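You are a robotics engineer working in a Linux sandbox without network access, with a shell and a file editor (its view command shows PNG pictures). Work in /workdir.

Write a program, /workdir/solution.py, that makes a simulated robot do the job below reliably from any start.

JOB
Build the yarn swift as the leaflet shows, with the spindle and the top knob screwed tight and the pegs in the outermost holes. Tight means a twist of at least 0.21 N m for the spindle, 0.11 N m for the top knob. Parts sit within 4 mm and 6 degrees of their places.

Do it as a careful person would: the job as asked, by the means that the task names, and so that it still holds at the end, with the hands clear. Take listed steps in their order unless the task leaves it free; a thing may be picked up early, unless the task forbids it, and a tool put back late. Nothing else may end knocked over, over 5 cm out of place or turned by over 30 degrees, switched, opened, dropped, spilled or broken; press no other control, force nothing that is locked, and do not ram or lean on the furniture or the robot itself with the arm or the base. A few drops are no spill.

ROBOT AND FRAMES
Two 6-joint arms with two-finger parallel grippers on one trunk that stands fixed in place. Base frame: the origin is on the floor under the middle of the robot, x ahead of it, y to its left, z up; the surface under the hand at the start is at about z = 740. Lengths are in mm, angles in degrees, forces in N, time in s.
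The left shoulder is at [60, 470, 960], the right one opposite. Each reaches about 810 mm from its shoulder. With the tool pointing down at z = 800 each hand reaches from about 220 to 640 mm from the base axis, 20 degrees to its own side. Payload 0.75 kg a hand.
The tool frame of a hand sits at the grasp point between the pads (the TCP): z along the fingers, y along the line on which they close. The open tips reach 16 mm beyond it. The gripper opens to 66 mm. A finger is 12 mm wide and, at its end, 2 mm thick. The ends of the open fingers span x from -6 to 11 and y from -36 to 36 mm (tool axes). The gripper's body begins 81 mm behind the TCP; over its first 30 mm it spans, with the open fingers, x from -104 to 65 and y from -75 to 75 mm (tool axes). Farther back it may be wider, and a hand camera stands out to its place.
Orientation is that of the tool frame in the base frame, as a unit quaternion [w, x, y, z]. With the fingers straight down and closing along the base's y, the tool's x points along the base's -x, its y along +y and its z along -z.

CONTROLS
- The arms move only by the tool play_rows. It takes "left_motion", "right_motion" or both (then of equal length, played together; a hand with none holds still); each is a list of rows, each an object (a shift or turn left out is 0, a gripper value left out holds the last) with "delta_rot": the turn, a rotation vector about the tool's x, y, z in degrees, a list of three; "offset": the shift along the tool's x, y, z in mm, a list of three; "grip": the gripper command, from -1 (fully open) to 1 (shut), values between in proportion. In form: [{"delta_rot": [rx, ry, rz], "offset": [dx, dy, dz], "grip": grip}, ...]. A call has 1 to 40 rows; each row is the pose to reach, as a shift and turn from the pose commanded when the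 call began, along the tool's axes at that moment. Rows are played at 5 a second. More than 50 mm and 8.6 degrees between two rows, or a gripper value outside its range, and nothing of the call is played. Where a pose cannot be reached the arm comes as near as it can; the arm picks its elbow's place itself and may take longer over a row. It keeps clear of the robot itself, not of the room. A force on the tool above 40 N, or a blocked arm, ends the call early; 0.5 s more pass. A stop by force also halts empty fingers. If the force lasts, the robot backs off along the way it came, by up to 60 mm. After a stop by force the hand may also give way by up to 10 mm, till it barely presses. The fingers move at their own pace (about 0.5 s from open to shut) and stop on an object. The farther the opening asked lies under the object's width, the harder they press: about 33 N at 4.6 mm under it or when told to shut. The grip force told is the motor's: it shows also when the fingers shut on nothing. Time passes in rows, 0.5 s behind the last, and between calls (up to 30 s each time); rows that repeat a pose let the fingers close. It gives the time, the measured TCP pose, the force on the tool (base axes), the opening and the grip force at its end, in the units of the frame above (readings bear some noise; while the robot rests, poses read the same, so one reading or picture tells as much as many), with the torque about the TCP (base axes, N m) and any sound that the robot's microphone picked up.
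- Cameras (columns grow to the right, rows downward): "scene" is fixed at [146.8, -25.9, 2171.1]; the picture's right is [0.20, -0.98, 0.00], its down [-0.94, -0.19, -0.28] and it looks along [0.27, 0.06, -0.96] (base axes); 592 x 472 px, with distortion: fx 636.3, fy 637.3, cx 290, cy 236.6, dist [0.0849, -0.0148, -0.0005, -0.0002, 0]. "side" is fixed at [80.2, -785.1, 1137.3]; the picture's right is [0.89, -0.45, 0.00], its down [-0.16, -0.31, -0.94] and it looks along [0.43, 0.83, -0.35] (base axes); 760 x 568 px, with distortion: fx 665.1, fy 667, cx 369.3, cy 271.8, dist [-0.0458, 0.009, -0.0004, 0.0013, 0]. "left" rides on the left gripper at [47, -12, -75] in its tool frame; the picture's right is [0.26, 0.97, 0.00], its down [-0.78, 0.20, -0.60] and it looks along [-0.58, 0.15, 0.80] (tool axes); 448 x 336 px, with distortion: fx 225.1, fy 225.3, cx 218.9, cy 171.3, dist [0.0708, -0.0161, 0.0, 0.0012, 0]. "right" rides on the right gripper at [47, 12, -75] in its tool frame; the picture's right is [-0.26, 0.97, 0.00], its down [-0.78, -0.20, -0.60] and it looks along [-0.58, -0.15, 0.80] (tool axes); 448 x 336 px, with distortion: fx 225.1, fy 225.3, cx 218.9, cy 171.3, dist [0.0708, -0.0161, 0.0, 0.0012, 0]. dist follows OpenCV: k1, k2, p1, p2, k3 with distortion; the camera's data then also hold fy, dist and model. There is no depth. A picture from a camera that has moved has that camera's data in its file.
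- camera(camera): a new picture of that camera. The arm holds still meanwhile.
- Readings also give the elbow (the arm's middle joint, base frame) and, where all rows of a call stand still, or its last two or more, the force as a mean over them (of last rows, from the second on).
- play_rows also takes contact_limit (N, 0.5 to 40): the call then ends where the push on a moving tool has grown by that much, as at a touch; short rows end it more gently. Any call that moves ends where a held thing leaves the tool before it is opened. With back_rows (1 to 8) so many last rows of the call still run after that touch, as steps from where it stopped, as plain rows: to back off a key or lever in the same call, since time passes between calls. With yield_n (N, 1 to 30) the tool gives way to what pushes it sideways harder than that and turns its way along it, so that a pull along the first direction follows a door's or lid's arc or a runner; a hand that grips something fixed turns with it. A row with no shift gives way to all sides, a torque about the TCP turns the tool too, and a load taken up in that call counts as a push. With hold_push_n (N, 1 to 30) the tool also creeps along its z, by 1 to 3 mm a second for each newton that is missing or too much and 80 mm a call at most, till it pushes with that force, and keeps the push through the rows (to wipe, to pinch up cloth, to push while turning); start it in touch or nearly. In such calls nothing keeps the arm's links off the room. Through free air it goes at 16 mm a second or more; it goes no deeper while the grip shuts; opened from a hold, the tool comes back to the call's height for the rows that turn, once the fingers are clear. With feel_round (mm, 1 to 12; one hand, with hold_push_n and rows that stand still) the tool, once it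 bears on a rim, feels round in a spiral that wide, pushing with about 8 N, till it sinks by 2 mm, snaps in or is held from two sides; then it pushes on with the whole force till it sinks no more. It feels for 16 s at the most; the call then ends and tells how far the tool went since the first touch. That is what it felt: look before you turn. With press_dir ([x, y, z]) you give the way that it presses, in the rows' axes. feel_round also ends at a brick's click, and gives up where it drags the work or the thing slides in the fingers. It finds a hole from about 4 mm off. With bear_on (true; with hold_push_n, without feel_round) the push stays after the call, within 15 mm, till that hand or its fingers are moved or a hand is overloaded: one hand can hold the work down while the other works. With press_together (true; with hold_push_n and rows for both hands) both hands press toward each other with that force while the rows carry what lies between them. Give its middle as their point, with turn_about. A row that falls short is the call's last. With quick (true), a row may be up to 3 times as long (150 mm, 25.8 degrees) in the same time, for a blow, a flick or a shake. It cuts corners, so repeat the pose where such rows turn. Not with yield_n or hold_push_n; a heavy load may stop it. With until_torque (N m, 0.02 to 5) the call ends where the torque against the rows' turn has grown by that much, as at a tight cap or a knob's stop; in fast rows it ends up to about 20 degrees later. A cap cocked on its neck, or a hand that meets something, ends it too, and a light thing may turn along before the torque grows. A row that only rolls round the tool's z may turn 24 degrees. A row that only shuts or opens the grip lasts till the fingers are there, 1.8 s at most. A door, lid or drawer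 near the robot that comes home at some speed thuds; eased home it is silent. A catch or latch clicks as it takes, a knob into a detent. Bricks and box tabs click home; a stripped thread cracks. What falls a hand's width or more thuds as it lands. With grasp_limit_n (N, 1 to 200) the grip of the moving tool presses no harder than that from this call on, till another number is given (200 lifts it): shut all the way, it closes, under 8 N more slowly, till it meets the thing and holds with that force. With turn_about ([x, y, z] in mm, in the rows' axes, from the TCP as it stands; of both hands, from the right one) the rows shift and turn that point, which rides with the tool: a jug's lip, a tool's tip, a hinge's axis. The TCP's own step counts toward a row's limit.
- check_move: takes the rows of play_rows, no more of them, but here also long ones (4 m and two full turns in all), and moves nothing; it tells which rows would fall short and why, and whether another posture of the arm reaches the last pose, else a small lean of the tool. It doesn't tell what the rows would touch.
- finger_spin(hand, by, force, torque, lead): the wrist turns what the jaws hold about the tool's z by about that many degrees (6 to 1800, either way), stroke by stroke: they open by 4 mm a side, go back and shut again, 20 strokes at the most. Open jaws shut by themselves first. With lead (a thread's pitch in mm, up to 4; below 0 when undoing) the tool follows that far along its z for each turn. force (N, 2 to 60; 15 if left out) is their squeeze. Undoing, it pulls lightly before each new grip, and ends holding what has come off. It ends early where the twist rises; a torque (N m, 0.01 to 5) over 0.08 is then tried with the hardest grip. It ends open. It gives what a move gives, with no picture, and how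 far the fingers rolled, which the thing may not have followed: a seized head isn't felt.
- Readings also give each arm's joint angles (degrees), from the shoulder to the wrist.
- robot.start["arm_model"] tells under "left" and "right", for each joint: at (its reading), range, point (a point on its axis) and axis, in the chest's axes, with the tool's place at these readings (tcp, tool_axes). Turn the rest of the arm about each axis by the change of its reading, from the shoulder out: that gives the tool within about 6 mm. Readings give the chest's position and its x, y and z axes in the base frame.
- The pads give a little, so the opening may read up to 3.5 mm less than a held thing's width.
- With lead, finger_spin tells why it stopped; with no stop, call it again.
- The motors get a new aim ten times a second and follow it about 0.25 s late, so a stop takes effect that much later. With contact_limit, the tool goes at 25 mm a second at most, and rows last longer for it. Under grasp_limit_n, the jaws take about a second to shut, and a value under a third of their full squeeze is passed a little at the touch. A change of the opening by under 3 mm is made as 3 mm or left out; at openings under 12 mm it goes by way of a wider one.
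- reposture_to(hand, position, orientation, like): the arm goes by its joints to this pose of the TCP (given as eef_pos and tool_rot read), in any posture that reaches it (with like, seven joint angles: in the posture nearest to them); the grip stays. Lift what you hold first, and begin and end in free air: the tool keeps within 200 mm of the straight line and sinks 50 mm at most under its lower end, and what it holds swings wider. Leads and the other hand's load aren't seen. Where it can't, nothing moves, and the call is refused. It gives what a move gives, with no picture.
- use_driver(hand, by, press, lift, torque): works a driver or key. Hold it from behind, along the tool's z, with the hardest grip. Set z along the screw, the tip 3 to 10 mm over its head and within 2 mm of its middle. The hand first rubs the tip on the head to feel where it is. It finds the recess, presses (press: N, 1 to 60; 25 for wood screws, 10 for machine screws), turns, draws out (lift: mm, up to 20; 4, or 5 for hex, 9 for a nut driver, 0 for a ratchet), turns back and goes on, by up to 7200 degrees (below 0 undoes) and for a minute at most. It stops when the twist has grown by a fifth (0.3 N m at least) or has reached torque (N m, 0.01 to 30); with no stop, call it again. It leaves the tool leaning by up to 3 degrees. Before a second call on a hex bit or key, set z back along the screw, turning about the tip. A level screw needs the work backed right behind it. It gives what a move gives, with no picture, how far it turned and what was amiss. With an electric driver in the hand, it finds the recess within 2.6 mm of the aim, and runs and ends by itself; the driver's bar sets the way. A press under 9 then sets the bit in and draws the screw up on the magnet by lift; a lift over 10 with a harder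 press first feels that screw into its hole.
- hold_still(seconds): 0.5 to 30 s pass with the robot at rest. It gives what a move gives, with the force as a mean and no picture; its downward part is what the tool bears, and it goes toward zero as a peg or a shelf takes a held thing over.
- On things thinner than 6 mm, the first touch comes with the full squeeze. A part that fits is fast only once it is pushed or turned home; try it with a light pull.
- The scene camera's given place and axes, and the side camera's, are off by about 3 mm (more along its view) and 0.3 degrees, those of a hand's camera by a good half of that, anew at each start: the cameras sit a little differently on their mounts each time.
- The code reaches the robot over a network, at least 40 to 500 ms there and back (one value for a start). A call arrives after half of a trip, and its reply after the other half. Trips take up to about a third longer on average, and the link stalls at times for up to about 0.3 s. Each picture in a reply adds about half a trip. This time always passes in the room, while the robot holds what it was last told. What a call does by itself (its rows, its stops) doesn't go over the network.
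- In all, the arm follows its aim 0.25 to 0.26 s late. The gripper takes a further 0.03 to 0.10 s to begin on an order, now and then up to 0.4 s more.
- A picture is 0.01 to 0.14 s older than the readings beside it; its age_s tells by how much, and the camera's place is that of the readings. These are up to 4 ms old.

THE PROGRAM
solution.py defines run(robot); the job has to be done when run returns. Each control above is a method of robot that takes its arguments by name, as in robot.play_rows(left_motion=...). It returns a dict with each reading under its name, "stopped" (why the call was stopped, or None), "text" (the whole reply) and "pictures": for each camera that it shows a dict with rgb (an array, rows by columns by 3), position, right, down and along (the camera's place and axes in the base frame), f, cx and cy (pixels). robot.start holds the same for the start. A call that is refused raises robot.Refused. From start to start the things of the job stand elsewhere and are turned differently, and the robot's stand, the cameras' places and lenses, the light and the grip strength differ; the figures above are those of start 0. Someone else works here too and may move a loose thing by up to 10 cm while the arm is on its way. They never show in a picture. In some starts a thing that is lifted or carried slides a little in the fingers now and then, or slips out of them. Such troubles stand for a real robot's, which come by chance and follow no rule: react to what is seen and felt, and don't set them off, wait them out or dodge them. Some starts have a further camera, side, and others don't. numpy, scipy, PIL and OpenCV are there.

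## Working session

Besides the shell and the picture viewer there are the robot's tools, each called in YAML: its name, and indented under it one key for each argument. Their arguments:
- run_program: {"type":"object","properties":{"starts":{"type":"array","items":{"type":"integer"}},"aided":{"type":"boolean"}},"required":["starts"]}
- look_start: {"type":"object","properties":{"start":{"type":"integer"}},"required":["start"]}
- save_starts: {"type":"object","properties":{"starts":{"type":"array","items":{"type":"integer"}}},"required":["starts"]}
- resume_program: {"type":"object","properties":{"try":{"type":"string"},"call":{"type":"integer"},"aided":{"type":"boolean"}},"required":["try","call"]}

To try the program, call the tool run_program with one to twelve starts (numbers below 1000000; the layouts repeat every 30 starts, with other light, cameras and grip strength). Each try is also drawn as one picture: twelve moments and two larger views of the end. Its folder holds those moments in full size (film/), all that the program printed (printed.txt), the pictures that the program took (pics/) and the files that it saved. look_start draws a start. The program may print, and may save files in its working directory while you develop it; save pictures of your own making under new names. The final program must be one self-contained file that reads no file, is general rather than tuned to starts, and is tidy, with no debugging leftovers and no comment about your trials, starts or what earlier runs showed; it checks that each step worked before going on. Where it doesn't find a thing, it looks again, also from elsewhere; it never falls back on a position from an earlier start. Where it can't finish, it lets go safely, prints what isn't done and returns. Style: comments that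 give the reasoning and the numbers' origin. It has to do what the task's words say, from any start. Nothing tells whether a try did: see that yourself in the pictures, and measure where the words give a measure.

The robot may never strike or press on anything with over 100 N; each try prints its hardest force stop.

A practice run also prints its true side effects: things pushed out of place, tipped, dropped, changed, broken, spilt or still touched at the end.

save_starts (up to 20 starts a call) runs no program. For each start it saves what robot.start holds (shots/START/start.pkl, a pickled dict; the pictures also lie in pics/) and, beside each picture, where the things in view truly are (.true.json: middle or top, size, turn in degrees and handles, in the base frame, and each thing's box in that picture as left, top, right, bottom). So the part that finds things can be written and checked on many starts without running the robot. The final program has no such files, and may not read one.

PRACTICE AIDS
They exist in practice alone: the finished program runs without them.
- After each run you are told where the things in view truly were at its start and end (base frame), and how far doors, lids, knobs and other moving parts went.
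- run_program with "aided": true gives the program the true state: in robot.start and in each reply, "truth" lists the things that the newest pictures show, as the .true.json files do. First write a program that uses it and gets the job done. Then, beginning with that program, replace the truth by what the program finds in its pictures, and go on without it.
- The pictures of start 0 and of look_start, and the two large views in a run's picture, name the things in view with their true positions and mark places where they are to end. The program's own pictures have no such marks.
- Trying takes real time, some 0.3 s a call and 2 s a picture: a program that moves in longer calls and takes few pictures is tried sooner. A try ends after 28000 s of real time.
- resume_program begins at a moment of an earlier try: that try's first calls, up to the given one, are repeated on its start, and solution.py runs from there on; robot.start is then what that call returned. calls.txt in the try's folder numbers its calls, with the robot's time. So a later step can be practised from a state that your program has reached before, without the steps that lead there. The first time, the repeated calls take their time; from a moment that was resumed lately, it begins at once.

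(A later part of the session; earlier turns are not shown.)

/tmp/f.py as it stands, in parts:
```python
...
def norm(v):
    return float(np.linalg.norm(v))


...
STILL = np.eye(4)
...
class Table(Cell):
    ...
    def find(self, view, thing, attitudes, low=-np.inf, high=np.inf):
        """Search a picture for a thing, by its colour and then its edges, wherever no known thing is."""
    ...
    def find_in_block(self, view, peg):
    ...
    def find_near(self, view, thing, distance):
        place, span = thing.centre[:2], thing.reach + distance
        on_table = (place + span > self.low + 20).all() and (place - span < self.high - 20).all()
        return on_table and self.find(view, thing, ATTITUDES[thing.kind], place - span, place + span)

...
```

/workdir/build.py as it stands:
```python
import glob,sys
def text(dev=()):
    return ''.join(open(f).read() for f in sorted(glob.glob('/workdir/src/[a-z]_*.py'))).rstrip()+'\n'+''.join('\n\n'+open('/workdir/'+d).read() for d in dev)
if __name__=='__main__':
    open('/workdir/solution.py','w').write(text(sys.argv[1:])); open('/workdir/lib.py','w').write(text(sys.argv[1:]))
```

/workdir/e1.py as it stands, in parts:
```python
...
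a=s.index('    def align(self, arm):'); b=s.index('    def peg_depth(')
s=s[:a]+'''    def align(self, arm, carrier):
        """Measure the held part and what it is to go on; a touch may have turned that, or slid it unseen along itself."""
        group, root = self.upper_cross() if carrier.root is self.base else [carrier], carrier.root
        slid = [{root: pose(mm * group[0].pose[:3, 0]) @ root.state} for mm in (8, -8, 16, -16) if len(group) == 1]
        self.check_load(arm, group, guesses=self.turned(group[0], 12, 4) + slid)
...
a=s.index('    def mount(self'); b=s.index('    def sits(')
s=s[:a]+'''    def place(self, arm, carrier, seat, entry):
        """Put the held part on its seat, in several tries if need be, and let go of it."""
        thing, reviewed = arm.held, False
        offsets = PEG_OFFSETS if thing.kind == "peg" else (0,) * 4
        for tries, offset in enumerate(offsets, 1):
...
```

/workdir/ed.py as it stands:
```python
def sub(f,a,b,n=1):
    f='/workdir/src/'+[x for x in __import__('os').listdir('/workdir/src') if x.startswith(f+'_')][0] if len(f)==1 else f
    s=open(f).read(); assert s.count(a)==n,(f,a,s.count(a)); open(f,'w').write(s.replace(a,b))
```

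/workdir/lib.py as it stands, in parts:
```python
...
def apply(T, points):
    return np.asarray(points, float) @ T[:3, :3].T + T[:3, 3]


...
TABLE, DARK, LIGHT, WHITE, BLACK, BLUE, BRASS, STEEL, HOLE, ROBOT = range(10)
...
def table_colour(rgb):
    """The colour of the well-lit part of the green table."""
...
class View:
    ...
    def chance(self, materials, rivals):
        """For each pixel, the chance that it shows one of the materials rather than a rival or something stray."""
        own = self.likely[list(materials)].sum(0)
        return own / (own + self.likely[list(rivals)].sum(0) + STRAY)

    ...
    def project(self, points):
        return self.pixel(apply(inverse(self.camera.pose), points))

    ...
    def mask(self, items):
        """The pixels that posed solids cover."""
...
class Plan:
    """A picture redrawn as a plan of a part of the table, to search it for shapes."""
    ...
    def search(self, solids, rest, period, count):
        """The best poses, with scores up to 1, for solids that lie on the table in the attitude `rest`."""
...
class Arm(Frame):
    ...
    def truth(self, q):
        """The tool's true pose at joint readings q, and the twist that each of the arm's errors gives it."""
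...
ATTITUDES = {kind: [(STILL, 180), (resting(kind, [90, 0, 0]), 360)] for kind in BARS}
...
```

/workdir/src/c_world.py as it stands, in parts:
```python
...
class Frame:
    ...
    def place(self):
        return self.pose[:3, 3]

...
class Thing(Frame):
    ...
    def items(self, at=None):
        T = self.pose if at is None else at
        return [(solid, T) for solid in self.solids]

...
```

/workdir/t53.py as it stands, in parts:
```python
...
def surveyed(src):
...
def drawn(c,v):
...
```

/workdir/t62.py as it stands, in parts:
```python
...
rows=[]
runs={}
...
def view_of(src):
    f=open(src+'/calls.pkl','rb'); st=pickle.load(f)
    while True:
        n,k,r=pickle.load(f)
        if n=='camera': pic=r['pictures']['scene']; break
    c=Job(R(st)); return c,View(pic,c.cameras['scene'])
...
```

```bash
cd /workdir; export OMP_NUM_THREADS=1 OPENBLAS_NUM_THREADS=1; cat > t64.py <<'E'
"""The spindle's colour scores at its true place."""
from t62 import *
tiles=[];rows=[]
for n,src in runs.items():
    c,v=view_of(src); t=c.part['spindle']; x=[x for k,x in truth(int(n)%30) if k=='spindle'][0]
    ctr=apply(x,t.mid)[:2]
    p=Plan(v,ctr-90,ctr+90,[],2.0); rest,per=ATTITUDES['spindle'][0]
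    s,T=p.search(t.solids,rest,per,1)[0]
    px=v.project(apply(x,t.mid)).astype(int); sl=np.s_[max(0,px[1]-28):px[1]+28,max(0,px[0]-28):px[0]+28]
    b,st=v.chance([BRASS],[TABLE]),v.chance([STEEL],[TABLE])
    m=cv2.erode(v.mask([(t.solids[1],T)]),np.ones((2,2)))>0
    tile=np.vstack([cv2.resize(i,(150,150),interpolation=cv2.INTER_NEAREST) for i in (v.rgb[sl][...,::-1],np.dstack([st[sl]*255,b[sl]*0,b[sl]*255]).astype(np.uint8))])
    rows.append((float(s),n,tile,b[m].mean(),np.median(v.colour[m],0)/table_colour(v.rgb)))
rows.sort(key=lambda r:r[0])
print(np.percentile([r[0] for r in rows],[10,50,90]))
for r in rows[:8]: print(r[1],round(r[0],2),round(float(r[3]),2),r[4].round(2))
cv2.imwrite('v/m.png',np.hstack([cv2.putText(r[2].copy(),'%s %.2f'%(r[1],r[0]),(3,14),0,.5,(255,0,0),1) for r in rows[:7]+rows[-2:]]))
E
python3 t64.py
```

```text
[0.41 0.51 0.59]
317 0.34 0.66 [0.67 0.55 0.38]
113 0.39 0.8 [1.01 0.65 0.31]
125 0.4 0.62 [0.78 0.59 0.34]
64 0.41 0.85 [0.72 0.44 0.18]
108 0.41 0.86 [0.69 0.42 0.16]
323 0.41 0.69 [1.08 0.7  0.39]
78 0.41 0.9 [0.81 0.49 0.2 ]
140 0.43 0.75 [0.97 0.61 0.37]
```

View /workdir/v/m.png

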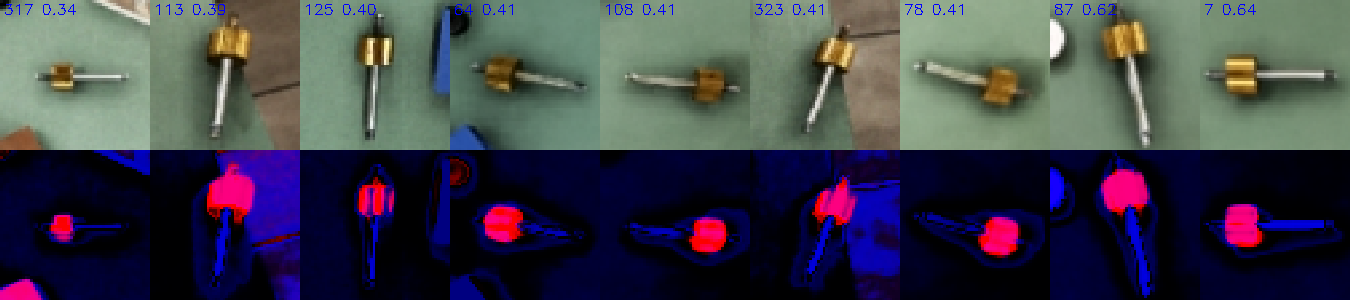

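```bash
cd /workdir; export OMP_NUM_THREADS=1 OPENBLAS_NUM_THREADS=1; python3 - <<'E'
from ed import sub
sub('f','''and rest is STILL:], rest, period, 3):''','''and rest is STILL:], rest, period, 10):''')
sub('f','''                    misled = sum(norm(thing.centre - place) < 25 for place in thing.missed_at)
                    odds = 0.6 ** (rest is not attitudes[0][0]) * 0.5 ** misled if far else 1
''','''                    odds = 0.6 ** (rest is not attitudes[0][0]) * 0.5 ** thing.missed_here * 0.85 ** thing.mistaken
                    odds = odds if far else 1
''')
sub('c','''        self.missed_at = []                # where a close look did not show it
''','''        self.missed_at = []                # where a close look did not show it
        self.mistaken = 0                  # how often something else was taken for it
''')
sub('c','''    @property
    def root(self):
''','''    @property
    def missed_here(self):
        return sum(norm(self.centre - place) < 25 for place in self.missed_at)

    def refute(self, place):
        self.missed_at.append(place)
        self.mistaken += not self.confirmed

    @property
    def root(self):
''')
sub('h','''            thing.missed_at.append(before)
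''','''            thing.refute(before)
''')
sub('h','''            thing.missed_at.append(thing.centre)
''','''            thing.refute(thing.centre)
''')
sub('j','''len(thing.missed_at) < 3:''','''thing.missed_here < 2:''')
sub('f','''        """Search near where a thing last was, then everywhere."""
        return (thing.kind == "peg" and self.find_in_block(view, thing)
                or self.find_near(view, thing, 130) or self.find(view, thing, ATTITUDES[thing.kind]))
''','''        """Search near where a thing last was, unless that was a mistake, and then everywhere."""
        trusted = thing.confirmed or not thing.mistaken
        return (thing.kind == "peg" and self.find_in_block(view, thing)
                or trusted and self.find_near(view, thing, 130) or self.find(view, thing, ATTITUDES[thing.kind]))
''')
E
sed -i 's/t.__dict__.setdefault(.touched.,False);/t.__dict__.setdefault("touched",False); t.__dict__.setdefault("mistaken",0); t.__dict__.setdefault("confirmed",True);/' replay.py
python3 build.py dev_log.py; python3 final.py /tmp/f.py; time python3 t61.py
```

```text
unknown set()
unused {'run'}
unused attrs set()
2619 lines; long: []
Still running in the background as job /tmp/bash_jobs.1000/c6674a745a0c (pid 21672).
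```

```bash
cat /tmp/bash_jobs.1000/c6674a745a0c/stdout /tmp/bash_jobs.1000/c6674a745a0c/stderr | cut -c1-150
```

```text
unknown set()
unused {'run'}
unused attrs set()
2619 lines; long: []
176 032_start14: spacer off 166 as knob, knob off 167 as spacer
032_start5: spacer off 62 as knob, knob off 57 as spacer
033_start32: spacer off 248 as knob, knob off 252 as spacer
033_start52: spacer off 161 as knob, knob off 169 as spacer
034_start61: spacer off 152 as knob, knob off 152 as spacer
034_start64: spacer off 286 as knob, knob off 283 as spacer
034_start68: spacer off 152 as knob, knob off 151 as spacer
034_start75: spacer off 326 as knob, knob off 309 as spacer
036_start108: spacer off 203 as knob, knob off 213 as spacer
036_start110: spacer off 456 as knob, knob off 451 as spacer
036_start114: spacer off 192 as knob, knob off 198 as spacer
036_start115: spacer off 209 as knob, knob off 212 as spacer
039_start125: spacer off 63 as knob, knob off 61 as spacer
040_start136: spacer off 119 as knob, knob off 111 as spacer
040_start139: spacer off 140 as knob, knob off 139 as spacer
040_start141: spacer off 281 as knob, knob off 260 as spacer
051_start178: spacer off 187 as knob, knob off 186 as spacer
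051_start290: spacer off 458 as knob, knob off 451 as spacer
058_start314: spacer off 163 as knob, washer missed, knob off 163 as spacer
057_start323: spacer off 77 as knob, knob off 63 as spacer
1: knob off 775 as spacer (hidden)
2: knob off 511 as spacer (hidden)
6: knob off 178 as spacer (hidden)
8: spacer off 149 as knob, knob off 151 as spacer
11: knob off 718 as spacer (hidden)
15: spacer off 327 as knob, knob off 314 as spacer
16: spacer off 795
17: knob off 801 as spacer (hidden)
20: spacer off 1003
21: spacer off 275 as knob, knob off 266 as spacer
23: knob off 466 as spacer (hidden)
26: spacer off 80 as knob, knob off 76 as spacer
27: spacer off 211, knob off 33 as spacer
28: knob off 186 as spacer (hidden)
29: knob off 122 as spacer (hidden)
204: spacer off 201 as knob, knob off 186 as spacer
207: knob missed as spacer (hidden)
208: knob off 239 as spacer (hidden)
209: knob off 112 as spacer (hidden)
211: spacer off 147 as knob, knob off 155 as spacer
212: knob missed as spacer (hidden)
216: spacer off 221 as knob (hidden)
222: spacer off 180 as knob, knob off 175 as spacer
223: spacer off 248 as knob, knob off 230 as spacer
224: knob off 1030 as spacer (hidden)
225: spacer off 327 as knob, knob off 311 as spacer
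227: spacer off 150 as knob, knob off 151 as spacer
231: spacer off 269 as knob, knob off 277 as spacer
235: knob off 1022 as spacer (hidden)
236: spacer off 79 as knob, knob off 79 as spacer
238: knob off 344 as spacer (hidden)
239: spacer off 152 as knob, knob off 160 as spacer
241: knob off 775 as spacer (hidden)
242: knob missed as spacer (hidden)
246: spacer off 239 as knob, knob off 240 as spacer
248: spacer off 157 as knob, knob off 145 as spacer
250: knob missed as spacer (hidden)
251: spacer off 257 as knob, knob off 242 as spacer
252: spacer off 183 as knob, knob off 177 as spacer
253: spacer off 237, knob off 789 as spacer
254: knob off 164 as spacer (hidden)
256: knob off 347 as spacer (hidden)
257: knob off 839 as spacer (hidden)
261: spacer off 271 as knob, knob off 271 as spacer
263: spacer off 71 as knob, knob off 68 as spacer
266: knob off 79 as spacer (hidden)
268: knob off 1031 as spacer (hidden)
271: spacer off 152 as knob, knob off 153 as spacer
274: spacer off 282 as knob, knob off 289 as spacer
276: spacer off 240 as knob, knob off 240 as spacer
277: knob off 863
278: spacer off 146 as knob, knob off 153 as spacer
280: knob off 737 as spacer (hidden)
282: spacer off 810 as knob, knob off 177
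283: knob off 237 as spacer (hidden)
284: spacer off 170 as knob, knob off 163 as spacer
285: knob off 696 as spacer (hidden)
287: spacer off 154 as knob, knob off 149 as spacer
289: spacer off 137 as knob, knob off 146 as spacer
291: knob off 139 as spacer (hidden)
293: knob off 765 as spacer (hidden)
295: spacer off 211 as knob, knob off 210 as spacer
296: spacer off 73 as knob, knob off 83 as spacer
298: knob off 191 as spacer (hidden)

real	11m27.684s
user	22m12.550s
sys	0m7.708s
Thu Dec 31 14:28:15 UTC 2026
```

```bash
cd /workdir; export OMP_NUM_THREADS=1 OPENBLAS_NUM_THREADS=1; python3 - <<'E'
from t53 import *
import lib
lib.LOG=lambda *a: print(str(a).replace('array','')[:300]) if a[1]=='washer' else None
c,v=surveyed('runs/058_start314')
print([T[:2,3].round() for s,T in c.leaflets],c.low,c.high)
im=drawn(c,v); ch=v.chance([WHITE],[TABLE])
px=v.project(np.array([374,-290,748.])).astype(int); sl=np.s_[px[1]-20:px[1]+20,px[0]-20:px[0]+20]
z=np.vstack([cv2.resize(i,(236,236),interpolation=cv2.INTER_NEAREST) for i in (im[sl],cv2.cvtColor((ch[sl]*255).astype(np.uint8),cv2.COLOR_GRAY2BGR))])
cv2.imwrite('v/m.png',np.hstack([im,z])); print(table_colour(v.rgb),v.rgb[px[1],px[0]-9:px[0]+2])
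E
```

```text
('find', 'washer', True, [(0.6, 0.69, ([538., -78.])), (0.58, 0.68, ([ 685., -879.])), (0.55, 0.7, ([ 374., -290.])), (0.49, 0.28, ([ 685., -726.]))])
('find', 'washer', True, [(0.58, 0.74, ([ 685., -880.])), (0.55, 0.7, ([ 374., -290.])), (0.49, 0.29, ([ 685., -726.]))])
[array([701., -73.])] [  215 -1000] [915 495]
[167. 190. 159.] [[178 203 174]
 [173 196 166]
 [168 192 162]
 [163 184 158]
 [193 209 192]
 [244 255 249]
 [245 254 253]
 [249 255 255]
 [217 220 216]
 [168 171 164]
 [229 233 229]]
```

View /workdir/v/m.png

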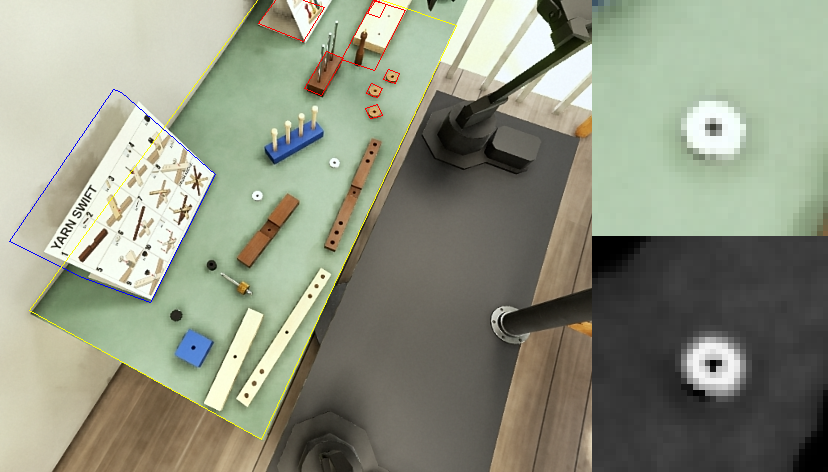

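```bash
cd /workdir; export OMP_NUM_THREADS=1 OPENBLAS_NUM_THREADS=1; python3 final.py final_v5.py; python3 build.py dev_log.py; rm -rf src_v5; cp -r src src_v5; df -h /workdir | tail -1
```

```text
unknown set()
unused {'run'}
unused attrs set()
2619 lines; long: []
/dev/vda        252G   17G   66G  20% /
```

run_program:
  starts: [324,325,326,327,328,329,330,331,332,333,334,335]

```text
start 324: the program ran to its end; ended at 1582 s after 885 calls; force stops 0; side effects: none; picture: runs/059_start324/film.png
truly, at the start (base frame, mm): swift base bar middle [504.0, 113.0, 752.0], turned -88.0 degrees; swift foot bar middle [626.0, 356.0, 752.0], turned 0.0 degrees; spacer middle [562.0, 154.0, 750.0], turned 14.0 degrees; thick washer middle [625.0, -124.0, 744.0], turned 171.0 degrees; swift arm middle [400.0, -112.0, 749.0], turned -91.0 degrees; swift arm middle [297.0, 294.0, 749.0], turned 85.0 degrees; thick washer middle [444.0, 353.0, 744.0], turned -154.0 degrees; yarn peg middle [552.0, -102.0, 807.0], turned -111.0 degrees; yarn peg middle [535.0, -147.0, 807.0], turned -111.0 degrees; yarn peg middle [518.0, -191.0, 807.0], turned -111.0 degrees; yarn peg middle [501.0, -236.0, 807.0], turned -111.0 degrees; spindle middle [622.0, 226.0, 755.0], turned 92.0 degrees; top knob middle [433.0, 299.0, 752.0], turned -3.0 degrees; peg block middle [526.0, -169.0, 755.0], turned -111.0 degrees; spindle block middle [518.0, 490.0, 754.0], turned -90.0 degrees
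truly, at the end (base frame, mm): swift base bar middle [490.0, 159.0, 752.0], turned -100.0 degrees; swift foot bar middle [491.0, 159.0, 752.0], turned -10.0 degrees; spacer middle [491.0, 159.0, 796.0], turned -6.0 degrees; thick washer middle [491.0, 160.0, 836.0], turned 3.0 degrees; swift arm middle [490.0, 160.0, 823.0], turned 58.0 degrees; swift arm middle [490.0, 160.0, 823.0], turned -32.0 degrees; thick washer middle [490.0, 160.0, 810.0], turned -16.0 degrees; yarn peg middle [395.0, 5.0, 876.0], turned -90.0 degrees; yarn peg middle [337.0, 256.0, 876.0], turned 159.0 degrees; yarn peg middle [585.0, 314.0, 876.0], turned 104.0 degrees; yarn peg middle [643.0, 63.0, 876.0], turned 12.0 degrees; spindle middle [490.0, 159.0, 798.0], turned 48.0 degrees; top knob middle [490.0, 159.0, 853.0], turned -20.0 degrees; cork brake ring middle [378.0, -580.0, 744.0], turned -90.0 degrees; yarn guide post middle [508.0, -590.0, 808.0], turned -90.0 degrees; cork brake ring middle [408.0, -500.0, 744.0], turned -90.0 degrees
The swift is built.

start 325: the program ran to its end; ended at 1242 s after 675 calls; force stops 0; side effects: none; picture: runs/059_start325/film.png
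truly, at the start (base frame, mm): swift base bar middle [471.0, 91.0, 752.0], turned -13.0 degrees; swift foot bar middle [303.0, 326.0, 752.0], turned -91.0 degrees; spacer middle [473.0, 188.0, 750.0], turned 68.0 degrees; thick washer middle [434.0, -29.0, 744.0], turned 135.0 degrees; swift arm middle [215.0, -205.0, 749.0], turned -88.0 degrees; swift arm middle [227.0, 249.0, 749.0], turned -94.0 degrees; thick washer middle [619.0, 201.0, 744.0], turned 61.0 degrees; yarn peg middle [356.0, -193.0, 807.0], turned -101.0 degrees; yarn peg middle [347.0, -240.0, 807.0], turned -101.0 degrees; yarn peg middle [339.0, -287.0, 807.0], turned -101.0 degrees; yarn peg middle [330.0, -335.0, 807.0], turned -101.0 degrees; spindle middle [466.0, 291.0, 755.0], turned -53.0 degrees; top knob middle [561.0, 376.0, 752.0], turned 19.0 degrees; spindle block middle [418.0, 440.0, 754.0], turned -90.0 degrees; peg block middle [343.0, -264.0, 755.0], turned -101.0 degrees; leaflet middle [735.0, -58.0, 873.0], turned -89.0 degrees
truly, at the end (base frame, mm): swift base bar middle [408.0, 102.0, 752.0], turned -118.0 degrees; swift foot bar middle [408.0, 102.0, 752.0], turned -28.0 degrees; spacer middle [408.0, 102.0, 796.0], turned 67.0 degrees; thick washer middle [408.0, 102.0, 810.0], turned 24.0 degrees; swift arm middle [408.0, 102.0, 823.0], turned 26.0 degrees; swift arm middle [408.0, 102.0, 823.0], turned 117.0 degrees; thick washer middle [408.0, 102.0, 836.0], turned 102.0 degrees; yarn peg middle [246.0, 22.0, 876.0], turned -79.0 degrees; yarn peg middle [489.0, -60.0, 876.0], turned 26.0 degrees; yarn peg middle [570.0, 183.0, 876.0], turned 117.0 degrees; yarn peg middle [327.0, 264.0, 876.0], turned 148.0 degrees; spindle middle [408.0, 102.0, 798.0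], turned 15.0 degrees; top knob middle [408.0, 102.0, 853.0], turned -93.0 degrees; yarn guide post middle [408.0, -640.0, 808.0], turned -90.0 degrees; steel rod middle [486.0, -578.0, 836.0], turned -90.0 degrees; cork brake ring middle [278.0, -630.0, 744.0], turned -90.0 degrees
The swift is built.

start 326: the program ran to its end; ended at 1307 s after 739 calls; force stops 0; side effects: none; picture: runs/059_start326/film.png
truly, at the start (base frame, mm): swift base bar middle [388.0, -5.0, 752.0], turned -72.0 degrees; swift foot bar middle [364.0, 279.0, 752.0], turned 94.0 degrees; spacer middle [580.0, 150.0, 750.0], turned -5.0 degrees; thick washer middle [453.0, -186.0, 744.0], turned -54.0 degrees; swift arm middle [267.0, -253.0, 749.0], turned -91.0 degrees; swift arm middle [262.0, 208.0, 749.0], turned 95.0 degrees; thick washer middle [569.0, -16.0, 744.0], turned -121.0 degrees; yarn peg middle [400.0, -279.0, 807.0], turned -69.0 degrees; yarn peg middle [417.0, -323.0, 807.0], turned -69.0 degrees; yarn peg middle [434.0, -368.0, 807.0], turned -69.0 degrees; yarn peg middle [452.0, -413.0, 807.0], turned -69.0 degrees; spindle middle [534.0, 296.0, 755.0], turned -134.0 degrees; top knob middle [522.0, 94.0, 752.0], turned 165.0 degrees; peg block middle [426.0, -346.0, 755.0], turned -69.0 degrees
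truly, at the end (base frame, mm): swift base bar middle [451.0, 132.0, 752.0], turned 39.0 degrees; swift foot bar middle [451.0, 132.0, 752.0], turned 130.0 degrees; spacer middle [450.0, 131.0, 796.0], turned -25.0 degrees; thick washer middle [451.0, 132.0, 836.0], turned -22.0 degrees; swift arm middle [451.0, 131.0, 823.0], turned -117.0 degrees; swift arm middle [451.0, 131.0, 823.0], turned -28.0 degrees; thick washer middle [451.0, 132.0, 810.0], turned 104.0 degrees; yarn peg middle [369.0, -30.0, 876.0], turned -57.0 degrees; yarn peg middle [290.0, 216.0, 876.0], turned -118.0 degrees; yarn peg middle [532.0, 292.0, 876.0], turned 151.0 degrees; yarn peg middle [611.0, 48.0, 876.0], turned 111.0 degrees; spindle middle [451.0, 132.0, 798.0], turned 7.0 degrees; top knob middle [451.0, 132.0, 853.0], turned 169.0 degrees; cork brake ring middle [328.0, -680.0, 744.0], turned -90.0 degrees; yarn guide post middle [458.0, -690.0, 808.0], turned -90.0 degrees; cork brake ring middle [358.0, -600.0, 744.0], turned -90.0 degrees
The swift is built.

start 327: the program ran to its end; ended at 1285 s after 685 calls; force stops 0; side effects: none; picture: runs/059_start327/film.png
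truly, at the start (base frame, mm): swift base bar middle [442.0, 87.0, 752.0], turned -86.0 degrees; swift foot bar middle [357.0, 368.0, 752.0], turned -95.0 degrees; spacer middle [485.0, 322.0, 750.0], turned -157.0 degrees; thick washer middle [557.0, -84.0, 744.0], turned 28.0 degrees; swift arm middle [324.0, -125.0, 749.0], turned 95.0 degrees; swift arm middle [269.0, 307.0, 749.0], turned -84.0 degrees; thick washer middle [564.0, 96.0, 744.0], turned -88.0 degrees; yarn peg middle [417.0, -104.0, 807.0], turned -69.0 degrees; yarn peg middle [435.0, -149.0, 807.0], turned -69.0 degrees; yarn peg middle [452.0, -194.0, 807.0], turned -69.0 degrees; yarn peg middle [469.0, -239.0, 807.0], turned -69.0 degrees; spindle middle [568.0, 168.0, 755.0], turned 30.0 degrees; top knob middle [376.0, 132.0, 752.0], turned 172.0 degrees; peg block middle [443.0, -171.0, 755.0], turned -69.0 degrees; leaflet middle [758.0, 158.0, 873.0], turned -94.0 degrees; cork brake ring middle [328.0, -420.0, 744.0], turned -90.0 degrees
truly, at the end (base frame, mm): swift base bar middle [450.0, 215.0, 752.0], turned -103.0 degrees; swift foot bar middle [450.0, 215.0, 752.0], turned -13.0 degrees; spacer middle [450.0, 215.0, 796.0], turned -161.0 degrees; thick washer middle [450.0, 215.0, 836.0], turned 24.0 degrees; swift arm middle [450.0, 215.0, 823.0], turned 55.0 degrees; swift arm middle [450.0, 215.0, 823.0], turned -34.0 degrees; thick washer middle [450.0, 215.0, 810.0], turned -168.0 degrees; yarn peg middle [346.0, 67.0, 876.0], turned -65.0 degrees; yarn peg middle [600.0, 113.0, 876.0], turned 41.0 degrees; yarn peg middle [555.0, 363.0, 876.0], turned 132.0 degrees; yarn peg middle [301.0, 317.0, 876.0], turned -158.0 degrees; spindle middle [450.0, 215.0, 798.0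], turned -137.0 degrees; top knob middle [450.0, 215.0, 853.0], turned 160.0 degrees; cork brake ring middle [328.0, -580.0, 744.0], turned -90.0 degrees; yarn guide post middle [458.0, -590.0, 808.0], turned -90.0 degrees; cork brake ring middle [358.0, -500.0, 744.0], turned -90.0 degrees
The swift is built.

start 328: the program ran to its end; ended at 1438 s after 797 calls; force stops 0; side effects: none; picture: runs/059_start328/film.png
truly, at the start (base frame, mm): swift base bar middle [598.0, -155.0, 752.0], turned -93.0 degrees; swift foot bar middle [453.0, 102.0, 752.0], turned 151.0 degrees; spacer middle [413.0, 231.0, 750.0], turned -139.0 degrees; thick washer middle [391.0, -44.0, 744.0], turned -11.0 degrees; swift arm middle [270.0, -211.0, 749.0], turned 92.0 degrees; swift arm middle [285.0, 216.0, 749.0], turned -90.0 degrees; thick washer middle [227.0, 51.0, 744.0], turned -9.0 degrees; yarn peg middle [513.0, -211.0, 807.0], turned -95.0 degrees; yarn peg middle [509.0, -259.0, 807.0], turned -95.0 degrees; yarn peg middle [505.0, -307.0, 807.0], turned -95.0 degrees; yarn peg middle [501.0, -355.0, 807.0], turned -95.0 degrees; spindle middle [514.0, 239.0, 755.0], turned 31.0 degrees; top knob middle [565.0, 335.0, 752.0], turned -58.0 degrees; peg block middle [507.0, -283.0, 755.0], turned -95.0 degrees; spindle block middle [468.0, 390.0, 754.0], turned -90.0 degrees; steel rod middle [536.0, -528.0, 836.0], turned -90.0 degrees
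truly, at the end (base frame, mm): swift base bar middle [468.0, 174.0, 752.0], turned -32.0 degrees; swift foot bar middle [468.0, 174.0, 752.0], turned 59.0 degrees; spacer middle [468.0, 174.0, 796.0], turned -125.0 degrees; thick washer middle [468.0, 174.0, 810.0], turned 177.0 degrees; swift arm middle [468.0, 175.0, 823.0], turned -23.0 degrees; swift arm middle [468.0, 175.0, 823.0], turned 67.0 degrees; thick washer middle [468.0, 174.0, 836.0], turned -106.0 degrees; yarn peg middle [399.0, 8.0, 876.0], turned -70.0 degrees; yarn peg middle [301.0, 244.0, 876.0], turned -169.0 degrees; yarn peg middle [537.0, 342.0, 876.0], turned 124.0 degrees; yarn peg middle [636.0, 105.0, 876.0], turned 69.0 degrees; spindle middle [468.0, 174.0, 798.0], turned -19.0 degrees; top knob middle [468.0, 174.0, 853.0], turned -85.0 degrees; cork brake ring middle [328.0, -680.0, 744.0], turned -90.0 degrees; yarn guide post middle [458.0, -690.0, 808.0], turned -90.0 degrees; cork brake ring middle [358.0, -600.0, 744.0], turned -90.0 degrees
The swift is built.

start 329: the program ran to its end; ended at 1490 s after 771 calls; force stops 0; side effects: none; picture: runs/059_start329/film.png
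truly, at the start (base frame, mm): swift base bar middle [593.0, 67.0, 752.0], turned 90.0 degrees; swift foot bar middle [366.0, 245.0, 752.0], turned -98.0 degrees; spacer middle [506.0, 167.0, 750.0], turned -98.0 degrees; thick washer middle [460.0, 69.0, 744.0], turned -36.0 degrees; swift arm middle [282.0, -254.0, 749.0], turned -96.0 degrees; swift arm middle [268.0, 277.0, 749.0], turned 84.0 degrees; thick washer middle [489.0, -91.0, 744.0], turned -33.0 degrees; yarn peg middle [519.0, -173.0, 807.0], turned -109.0 degrees; yarn peg middle [503.0, -218.0, 807.0], turned -109.0 degrees; yarn peg middle [488.0, -264.0, 807.0], turned -109.0 degrees; yarn peg middle [472.0, -309.0, 807.0], turned -109.0 degrees; spindle middle [542.0, 276.0, 755.0], turned 128.0 degrees; top knob middle [480.0, 11.0, 752.0], turned 102.0 degrees; peg block middle [496.0, -241.0, 755.0], turned -109.0 degrees; spindle block middle [468.0, 390.0, 754.0], turned -90.0 degrees; steel rod middle [536.0, -528.0, 836.0], turned -90.0 degrees
truly, at the end (base frame, mm): swift base bar middle [450.0, 114.0, 752.0], turned 58.0 degrees; swift foot bar middle [450.0, 114.0, 752.0], turned -32.0 degrees; spacer middle [450.0, 114.0, 796.0], turned -79.0 degrees; thick washer middle [450.0, 114.0, 810.0], turned 101.0 degrees; swift arm middle [450.0, 114.0, 823.0], turned -22.0 degrees; swift arm middle [450.0, 114.0, 823.0], turned -112.0 degrees; thick washer middle [450.0, 114.0, 836.0], turned 109.0 degrees; yarn peg middle [381.0, -53.0, 876.0], turned -83.0 degrees; yarn peg middle [282.0, 183.0, 876.0], turned -172.0 degrees; yarn peg middle [519.0, 281.0, 876.0], turned 101.0 degrees; yarn peg middle [617.0, 46.0, 876.0], turned 54.0 degrees; spindle middle [450.0, 114.0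, 798.0], turned 162.0 degrees; top knob middle [450.0, 114.0, 853.0], turned 37.0 degrees; cork brake ring middle [328.0, -680.0, 744.0], turned -90.0 degrees; cork brake ring middle [358.0, -600.0, 744.0], turned -90.0 degrees; yarn guide post middle [458.0, -690.0, 808.0], turned -90.0 degrees
The swift is built.

start 330: the program ran to its end; ended at 1613 s after 809 calls; force stops 0; side effects: none; picture: runs/059_start330/film.png
truly, at the start (base frame, mm): swift base bar middle [537.0, -28.0, 752.0], turned -5.0 degrees; swift foot bar middle [411.0, 321.0, 752.0], turned -95.0 degrees; spacer middle [605.0, 277.0, 750.0], turned -145.0 degrees; thick washer middle [575.0, -128.0, 744.0], turned -133.0 degrees; swift arm middle [320.0, -199.0, 749.0], turned -97.0 degrees; swift arm middle [315.0, 267.0, 749.0], turned -92.0 degrees; thick washer middle [477.0, 124.0, 744.0], turned 101.0 degrees; yarn peg middle [486.0, -226.0, 807.0], turned -99.0 degrees; yarn peg middle [478.0, -274.0, 807.0], turned -99.0 degrees; yarn peg middle [470.0, -321.0, 807.0], turned -99.0 degrees; yarn peg middle [462.0, -368.0, 807.0], turned -99.0 degrees; spindle middle [685.0, 126.0, 755.0], turned -85.0 degrees; top knob middle [514.0, 465.0, 752.0], turned -21.0 degrees; peg block middle [474.0, -297.0, 755.0], turned -99.0 degrees; spindle block middle [518.0, 390.0, 754.0], turned -90.0 degrees
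truly, at the end (base frame, mm): swift base bar middle [482.0, 159.0, 752.0], turned 39.0 degrees; swift foot bar middle [482.0, 158.0, 752.0], turned -51.0 degrees; spacer middle [482.0, 159.0, 796.0], turned 143.0 degrees; thick washer middle [482.0, 159.0, 836.0], turned 53.0 degrees; swift arm middle [482.0, 159.0, 823.0], turned 64.0 degrees; swift arm middle [482.0, 159.0, 823.0], turned 153.0 degrees; thick washer middle [482.0, 159.0, 810.0], turned -137.0 degrees; yarn peg middle [404.0, -5.0, 876.0], turned -85.0 degrees; yarn peg middle [320.0, 240.0, 876.0], turned -174.0 degrees; yarn peg middle [561.0, 322.0, 876.0], turned 122.0 degrees; yarn peg middle [644.0, 77.0, 876.0], turned 74.0 degrees; spindle middle [482.0, 159.0, 798.0], turned -124.0 degrees; top knob middle [482.0, 159.0, 853.0], turned 12.0 degrees; cork brake ring middle [378.0, -680.0, 744.0], turned -90.0 degrees; cork brake ring middle [408.0, -600.0, 744.0], turned -90.0 degrees; cork brake ring middle [378.0, -520.0, 744.0], turned -90.0 degrees
The swift is built.

start 331: the program ran to its end; ended at 1214 s after 709 calls; force stops 0; side effects: none; picture: runs/059_start331/film.png
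truly, at the start (base frame, mm): swift base bar middle [433.0, -24.0, 752.0], turned 29.0 degrees; swift foot bar middle [416.0, 365.0, 752.0], turned -80.0 degrees; spacer middle [468.0, 108.0, 750.0], turned 108.0 degrees; thick washer middle [317.0, -185.0, 744.0], turned 71.0 degrees; swift arm middle [616.0, -179.0, 749.0], turned -93.0 degrees; swift arm middle [313.0, 297.0, 749.0], turned -93.0 degrees; thick washer middle [591.0, 269.0, 744.0], turned -142.0 degrees; yarn peg middle [497.0, -207.0, 807.0], turned -93.0 degrees; yarn peg middle [494.0, -255.0, 807.0], turned -93.0 degrees; yarn peg middle [491.0, -303.0, 807.0], turned -93.0 degrees; yarn peg middle [488.0, -351.0, 807.0], turned -93.0 degrees; spindle middle [647.0, 246.0, 755.0], turned 73.0 degrees; top knob middle [616.0, 133.0, 752.0], turned -4.0 degrees; peg block middle [493.0, -279.0, 755.0], turned -93.0 degrees; cork brake ring middle [378.0, -470.0, 744.0], turned -90.0 degrees
truly, at the end (base frame, mm): swift base bar middle [442.0, 58.0, 752.0], turned 20.0 degrees; swift foot bar middle [442.0, 58.0, 752.0], turned -70.0 degrees; spacer middle [442.0, 58.0, 796.0], turned 105.0 degrees; thick washer middle [442.0, 58.0, 836.0], turned -171.0 degrees; swift arm middle [442.0, 58.0, 823.0], turned 90.0 degrees; swift arm middle [442.0, 58.0, 823.0], turned 179.0 degrees; thick washer middle [442.0, 58.0, 810.0], turned -11.0 degrees; yarn peg middle [442.0, -123.0, 876.0], turned -76.0 degrees; yarn peg middle [261.0, 61.0, 876.0], turned -148.0 degrees; yarn peg middle [623.0, 55.0, 876.0], turned 147.0 degrees; yarn peg middle [442.0, 239.0, 876.0], turned 124.0 degrees; spindle middle [442.0, 58.0, 798.0], turned 177.0 degrees; top knob middle [442.0, 58.0, 853.0], turned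 12.0 degrees; cork brake ring middle [378.0, -630.0, 744.0], turned -90.0 degrees; cork brake ring middle [408.0, -550.0, 744.0], turned -90.0 degrees; yarn guide post middle [508.0, -640.0, 808.0], turned -90.0 degrees
The swift is built.

start 332: the program ran to its end; ended at 1484 s after 813 calls; force stops 0; side effects: none; picture: runs/059_start332/film.png
truly, at the start (base frame, mm): swift base bar middle [557.0, -288.0, 752.0], turned 106.0 degrees; swift foot bar middle [318.0, 297.0, 752.0], turned -88.0 degrees; spacer middle [497.0, 165.0, 750.0], turned -15.0 degrees; thick washer middle [403.0, 55.0, 744.0], turned 42.0 degrees; swift arm middle [260.0, -295.0, 749.0], turned -87.0 degrees; swift arm middle [207.0, 187.0, 749.0], turned -89.0 degrees; thick washer middle [271.0, 59.0, 744.0], turned 60.0 degrees; yarn peg middle [390.0, -228.0, 807.0], turned -98.0 degrees; yarn peg middle [384.0, -276.0, 807.0], turned -98.0 degrees; yarn peg middle [377.0, -324.0, 807.0], turned -98.0 degrees; yarn peg middle [371.0, -371.0, 807.0], turned -98.0 degrees; spindle middle [519.0, 17.0, 755.0], turned 87.0 degrees; top knob middle [501.0, -88.0, 752.0], turned -54.0 degrees; peg block middle [380.0, -300.0, 755.0], turned -98.0 degrees; steel rod middle [486.0, -578.0, 836.0], turned -90.0 degrees; steel rod middle [486.0, -628.0, 836.0], turned -90.0 degrees
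truly, at the end (base frame, mm): swift base bar middle [421.0, 138.0, 752.0], turned 89.0 degrees; swift foot bar middle [421.0, 138.0, 752.0], turned -1.0 degrees; spacer middle [421.0, 138.0, 796.0], turned -18.0 degrees; thick washer middle [421.0, 138.0, 810.0], turned -64.0 degrees; swift arm middle [421.0, 138.0, 823.0], turned -128.0 degrees; swift arm middle [421.0, 138.0, 823.0], turned -37.0 degrees; thick washer middle [421.0, 138.0, 836.0], turned -160.0 degrees; yarn peg middle [308.0, -4.0, 876.0], turned -69.0 degrees; yarn peg middle [565.0, 28.0, 876.0], turned 22.0 degrees; yarn peg middle [533.0, 279.0, 876.0], turned 110.0 degrees; yarn peg middle [277.0, 248.0, 876.0], turned -161.0 degrees; spindle middle [421.0, 138.0, 798.0], turned -2.0 degrees; top knob middle [421.0, 138.0, 853.0], turned -44.0 degrees; steel rod middle [486.0, -628.0, 836.0], turned -90.0 degrees; steel rod middle [486.0, -678.0, 836.0], turned -90.0 degrees; steel rod middle [486.0, -578.0, 836.0], turned -90.0 degrees
The swift is built.

start 333: the program ran to its end; ended at 1406 s after 769 calls; force stops 0; side effects: none; picture: runs/059_start333/film.png
truly, at the start (base frame, mm): swift base bar middle [458.0, 289.0, 752.0], turned -90.0 degrees; swift foot bar middle [366.0, 305.0, 752.0], turned 91.0 degrees; spacer middle [511.0, 100.0, 750.0], turned 42.0 degrees; thick washer middle [590.0, -79.0, 744.0], turned -142.0 degrees; swift arm middle [362.0, -174.0, 749.0], turned -90.0 degrees; swift arm middle [250.0, 247.0, 749.0], turned -92.0 degrees; thick washer middle [611.0, 210.0, 744.0], turned -94.0 degrees; yarn peg middle [435.0, -100.0, 807.0], turned -64.0 degrees; yarn peg middle [456.0, -143.0, 807.0], turned -64.0 degrees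; yarn peg middle [477.0, -187.0, 807.0], turned -64.0 degrees; yarn peg middle [498.0, -230.0, 807.0], turned -64.0 degrees; spindle middle [612.0, 497.0, 755.0], turned -73.0 degrees; top knob middle [330.0, 473.0, 752.0], turned -140.0 degrees; peg block middle [467.0, -165.0, 755.0], turned -64.0 degrees; spindle block middle [468.0, 490.0, 754.0], turned -90.0 degrees
truly, at the end (base frame, mm): swift base bar middle [452.0, 189.0, 752.0], turned -110.0 degrees; swift foot bar middle [452.0, 189.0, 752.0], turned 160.0 degrees; spacer middle [452.0, 189.0, 796.0], turned 9.0 degrees; thick washer middle [452.0, 189.0, 836.0], turned 6.0 degrees; swift arm middle [453.0, 189.0, 823.0], turned 65.0 degrees; swift arm middle [453.0, 189.0, 823.0], turned 154.0 degrees; thick washer middle [452.0, 189.0, 810.0], turned 21.0 degrees; yarn peg middle [376.0, 25.0, 876.0], turned -55.0 degrees; yarn peg middle [290.0, 269.0, 876.0], turned -131.0 degrees; yarn peg middle [530.0, 353.0, 876.0], turned 142.0 degrees; yarn peg middle [615.0, 109.0, 876.0], turned 98.0 degrees; spindle middle [452.0, 189.0, 798.0], turned -29.0 degrees; top knob middle [452.0, 189.0, 853.0], turned 180.0 degrees; cork brake ring middle [328.0, -580.0, 744.0], turned -90.0 degrees; yarn guide post middle [458.0, -590.0, 808.0], turned -90.0 degrees; cork brake ring middle [358.0, -500.0, 744.0], turned -90.0 degrees
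The swift is built.

start 334: the program ran to its end; ended at 1352 s after 706 calls; force stops 0; side effects: none; picture: runs/059_start334/film.png
truly, at the start (base frame, mm): swift base bar middle [501.0, -45.0, 752.0], turned 91.0 degrees; swift foot bar middle [480.0, 185.0, 752.0], turned 2.0 degrees; spacer middle [595.0, 363.0, 750.0], turned -77.0 degrees; thick washer middle [504.0, -244.0, 744.0], turned -51.0 degrees; swift arm middle [289.0, -173.0, 749.0], turned -93.0 degrees; swift arm middle [280.0, 316.0, 749.0], turned 85.0 degrees; thick washer middle [619.0, 279.0, 744.0], turned -89.0 degrees; yarn peg middle [412.0, -184.0, 807.0], turned -99.0 degrees; yarn peg middle [404.0, -231.0, 807.0], turned -99.0 degrees; yarn peg middle [397.0, -279.0, 807.0], turned -99.0 degrees; yarn peg middle [389.0, -326.0, 807.0], turned -99.0 degrees; spindle middle [505.0, 340.0, 755.0], turned -142.0 degrees; top knob middle [591.0, 78.0, 752.0], turned -7.0 degrees; peg block middle [401.0, -255.0, 755.0], turned -99.0 degrees; spindle block middle [468.0, 440.0, 754.0], turned -90.0 degrees; cork brake ring middle [328.0, -470.0, 744.0], turned -90.0 degrees
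truly, at the end (base frame, mm): swift base bar middle [439.0, 58.0, 752.0], turned 159.0 degrees; swift foot bar middle [439.0, 58.0, 752.0], turned -111.0 degrees; spacer middle [439.0, 57.0, 796.0], turned -126.0 degrees; thick washer middle [439.0, 58.0, 836.0], turned 49.0 degrees; swift arm middle [438.0, 58.0, 823.0], turned 6.0 degrees; swift arm middle [438.0, 58.0, 823.0], turned -84.0 degrees; thick washer middle [438.0, 57.0, 810.0], turned 14.0 degrees; yarn peg middle [457.0, -122.0, 876.0], turned -100.0 degrees; yarn peg middle [259.0, 37.0, 876.0], turned 173.0 degrees; yarn peg middle [419.0, 238.0, 876.0], turned 82.0 degrees; yarn peg middle [618.0, 78.0, 876.0], turned 47.0 degrees; spindle middle [439.0, 58.0, 798.0], turned 171.0 degrees; top knob middle [439.0, 58.0, 853.0], turned -27.0 degrees; cork brake ring middle [328.0, -630.0, 744.0], turned -90.0 degrees; yarn guide post middle [458.0, -640.0, 808.0], turned -90.0 degrees; cork brake ring middle [358.0, -550.0, 744.0], turned -90.0 degrees
The swift is built.

start 335: the program ran to its end; ended at 1304 s after 680 calls; force stops 0; side effects: none; picture: runs/059_start335/film.png
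truly, at the start (base frame, mm): swift base bar middle [415.0, 65.0, 752.0], turned -97.0 degrees; swift foot bar middle [346.0, 442.0, 752.0], turned -82.0 degrees; spacer middle [490.0, 268.0, 750.0], turned -151.0 degrees; thick washer middle [609.0, 175.0, 744.0], turned 158.0 degrees; swift arm middle [286.0, -86.0, 749.0], turned -96.0 degrees; swift arm middle [244.0, 401.0, 749.0], turned 95.0 degrees; thick washer middle [428.0, 267.0, 744.0], turned 73.0 degrees; yarn peg middle [530.0, -8.0, 807.0], turned -96.0 degrees; yarn peg middle [525.0, -56.0, 807.0], turned -96.0 degrees; yarn peg middle [521.0, -104.0, 807.0], turned -96.0 degrees; yarn peg middle [516.0, -152.0, 807.0], turned -96.0 degrees; spindle middle [559.0, 569.0, 755.0], turned 93.0 degrees; top knob middle [505.0, 210.0, 752.0], turned 70.0 degrees; peg block middle [523.0, -80.0, 755.0], turned -96.0 degrees; cork brake ring middle [328.0, -370.0, 744.0], turned -90.0 degrees; steel rod middle [536.0, -378.0, 836.0], turned -90.0 degrees
truly, at the end (base frame, mm): swift base bar middle [423.0, 224.0, 752.0], turned 40.0 degrees; swift foot bar middle [423.0, 224.0, 752.0], turned -50.0 degrees; spacer middle [423.0, 225.0, 796.0], turned -162.0 degrees; thick washer middle [423.0, 225.0, 836.0], turned -57.0 degrees; swift arm middle [424.0, 225.0, 823.0], turned 80.0 degrees; swift arm middle [424.0, 225.0, 823.0], turned -11.0 degrees; thick washer middle [424.0, 225.0, 810.0], turned -154.0 degrees; yarn peg middle [391.0, 46.0, 876.0], turned -70.0 degrees; yarn peg middle [246.0, 260.0, 876.0], turned -146.0 degrees; yarn peg middle [456.0, 403.0, 876.0], turned 125.0 degrees; yarn peg middle [601.0, 189.0, 876.0], turned 31.0 degrees; spindle middle [423.0, 224.0, 798.0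], turned -9.0 degrees; top knob middle [423.0, 224.0, 853.0], turned 60.0 degrees; cork brake ring middle [328.0, -530.0, 744.0], turned -90.0 degrees; yarn guide post middle [458.0, -540.0, 808.0], turned -90.0 degrees; lazy kate base middle [451.0, -750.0, 761.0], turned -90.0 degrees
The swift is built.
```

```bash
cd /workdir; for s in $(seq 324 335); do f=runs/059_start$s/log.txt; echo "== $s retries $(grep -c RETRY $f) confirm $(grep -c '] confirm' $f) | $(grep -E 'TROUBLE|RECOVER|Traceback' $f | cut -d' ' -f4- | cut -c1-60 | sort | uniq -c | tr -s ' ' | tr '\n' ';') | tighten: $(grep -B2 'tight at' $f | grep -E 'tighten|tight at' | awk '{if($3=="tighten") printf "%s ",$4; else printf "@%s ; ",$5}')"; done; sed -n '/    def tighten/,$p' src/i_fits.py
```

```text
== 324 retries 1 confirm 1 |  1 base bar the spacer is not as it was ; | tighten: 0.4 @4.82 ; @101.14 ; 
== 325 retries 1 confirm 2 |  | tighten: 0.44 @5.83 ; 0.27 @100.69 ; 
== 326 retries 3 confirm 0 |  | tighten: 0.31 @4.97 ; @100.42 ; 
== 327 retries 2 confirm 0 |  | tighten: 0.32 @4.98 ; @100.94 ; 
== 328 retries 5 confirm 0 |  2 peg the light arm is not as it was ; | tighten: 0.3 @5.15 ; @101.52 ; 
== 329 retries 3 confirm 0 |  | tighten: 0.33 @5.85 ; @101.17 ; 
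== 330 retries 5 confirm 0 |  | tighten: 0.38 @4.9 ; @100.5 ; 
== 331 retries 4 confirm 0 |  | tighten: 0.36 @5.33 ; @100.8 ; 
== 332 retries 2 confirm 0 |  1 light arm the light arm is not as it was ; 2 light arm the light arm or its place is not seen as expected; | tighten: 0.3 @5.24 ; @100.96 ; 
== 333 retries 3 confirm 1 |  | tighten: 0.35 @4.84 ; @100.93 ; 
== 334 retries 1 confirm 0 |  | tighten: 0.34 @4.76 ; 0.18 @100.91 ; 
== 335 retries 1 confirm 0 |  | tighten: 0.3 @5.67 ; @100.74 ; 
    def tighten(self, arm, torque, push):
        """Turn on in steps of 1.5 degrees (0.05 N m on a seated thread); true once the thread bears a torque.

        The readings scatter by 0.04 N m: two in a row must be well over it or, where the jaws begin to
        slip, most of the last six just over it.
        """
        q, readings = arm.pressing(arm.joints, push), []
        while abs(q[5]) < JOINT_HIGH[5] and len(readings) < 24:
            q[5] += arm.sense * 1.5
            reply = self.follow(arm, [q] * 5, free=False)
            self.expect_free(reply)
            readings.append(self.twist(arm, reply))
            LOG("tighten", readings[-1], arm.joints[5], q[5], arm.opening, reply[arm.side + "_contact_force"])
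            if len(readings) > 1 and min(readings[-2:]) > torque + 0.07:
                return True
        return len(readings) > 5 and np.median(readings[-6:]) > torque + 0.02

    def follow_screw(self, arm, thing):
        """Measure how far down its thread a part is. It counts as seated only while it is seen."""
        thing.doubt([0, 0, 1.5, 0.5, 0.5, 0])
        thing.seated = False
        self.watch(arm, thing)
        thing.seated = True

    def screw(self, thing, seat, torque, push):
        """Run a part down its thread to a height over the base and tighten it, a stroke of the wrist at a time.

        The hand bears down as it turns, so that the table's friction holds the swift against the twist.
        """
        arm = min(self.arms, key=lambda a: norm((thing.place - a.shoulder)[:2]))
        start, opening = -arm.sense * STROKE, BITES[thing.kind][0][2] + 11
        self.park(self.other(arm))
        # The spindle's rod stands 76 mm above its grip.
        self.travel(arm, arm.truth(self.over_axis(arm, thing, 100 if thing.kind == "spindle" else 45, start))[0], opening)
        for height in (30,) + (0,) * 16:
            self.follow_screw(arm, thing)
            aim = arm.truth(self.over_axis(arm, thing, height, start))[0]
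            LOG("stroke", thing.state[2, 3], tilt(thing.state), aim[:3, 3] - arm.place, self.base.place, heading(self.base.pose[:, 0]))
            if apart(aim, arm.pose)[0] > 1.5:
                self.glide(arm, aim, 8, None if height else 1.2)
            if height:
                continue
            self.shut_on(arm, thing, Grip(None, BITES[thing.kind][0][2], opening, 0, False))
            snug = self.stroke(arm, push / 2)
            tight = snug and self.tighten(arm, torque, push)
            self.press(arm, 0)
            self.set_jaws(arm, opening)
            if tight:
                self.follow_screw(arm, thing)
                LOG("tight at", thing.state[2, 3])
                if thing.state[2, 3] > seat + 2:
                    raise Trouble("the %s binds before its seat" % thing.kind)
                thing.tight = True
                return self.withdraw(arm, raised(arm.pose, 100 if thing.kind == "spindle" else 45))
            self.expect_free(self.follow(arm, arm.rows(arm.joints, self.over_axis(arm, thing, 0, start), 1.0)))
        raise Trouble("the %s does not come tight" % thing.kind)
```

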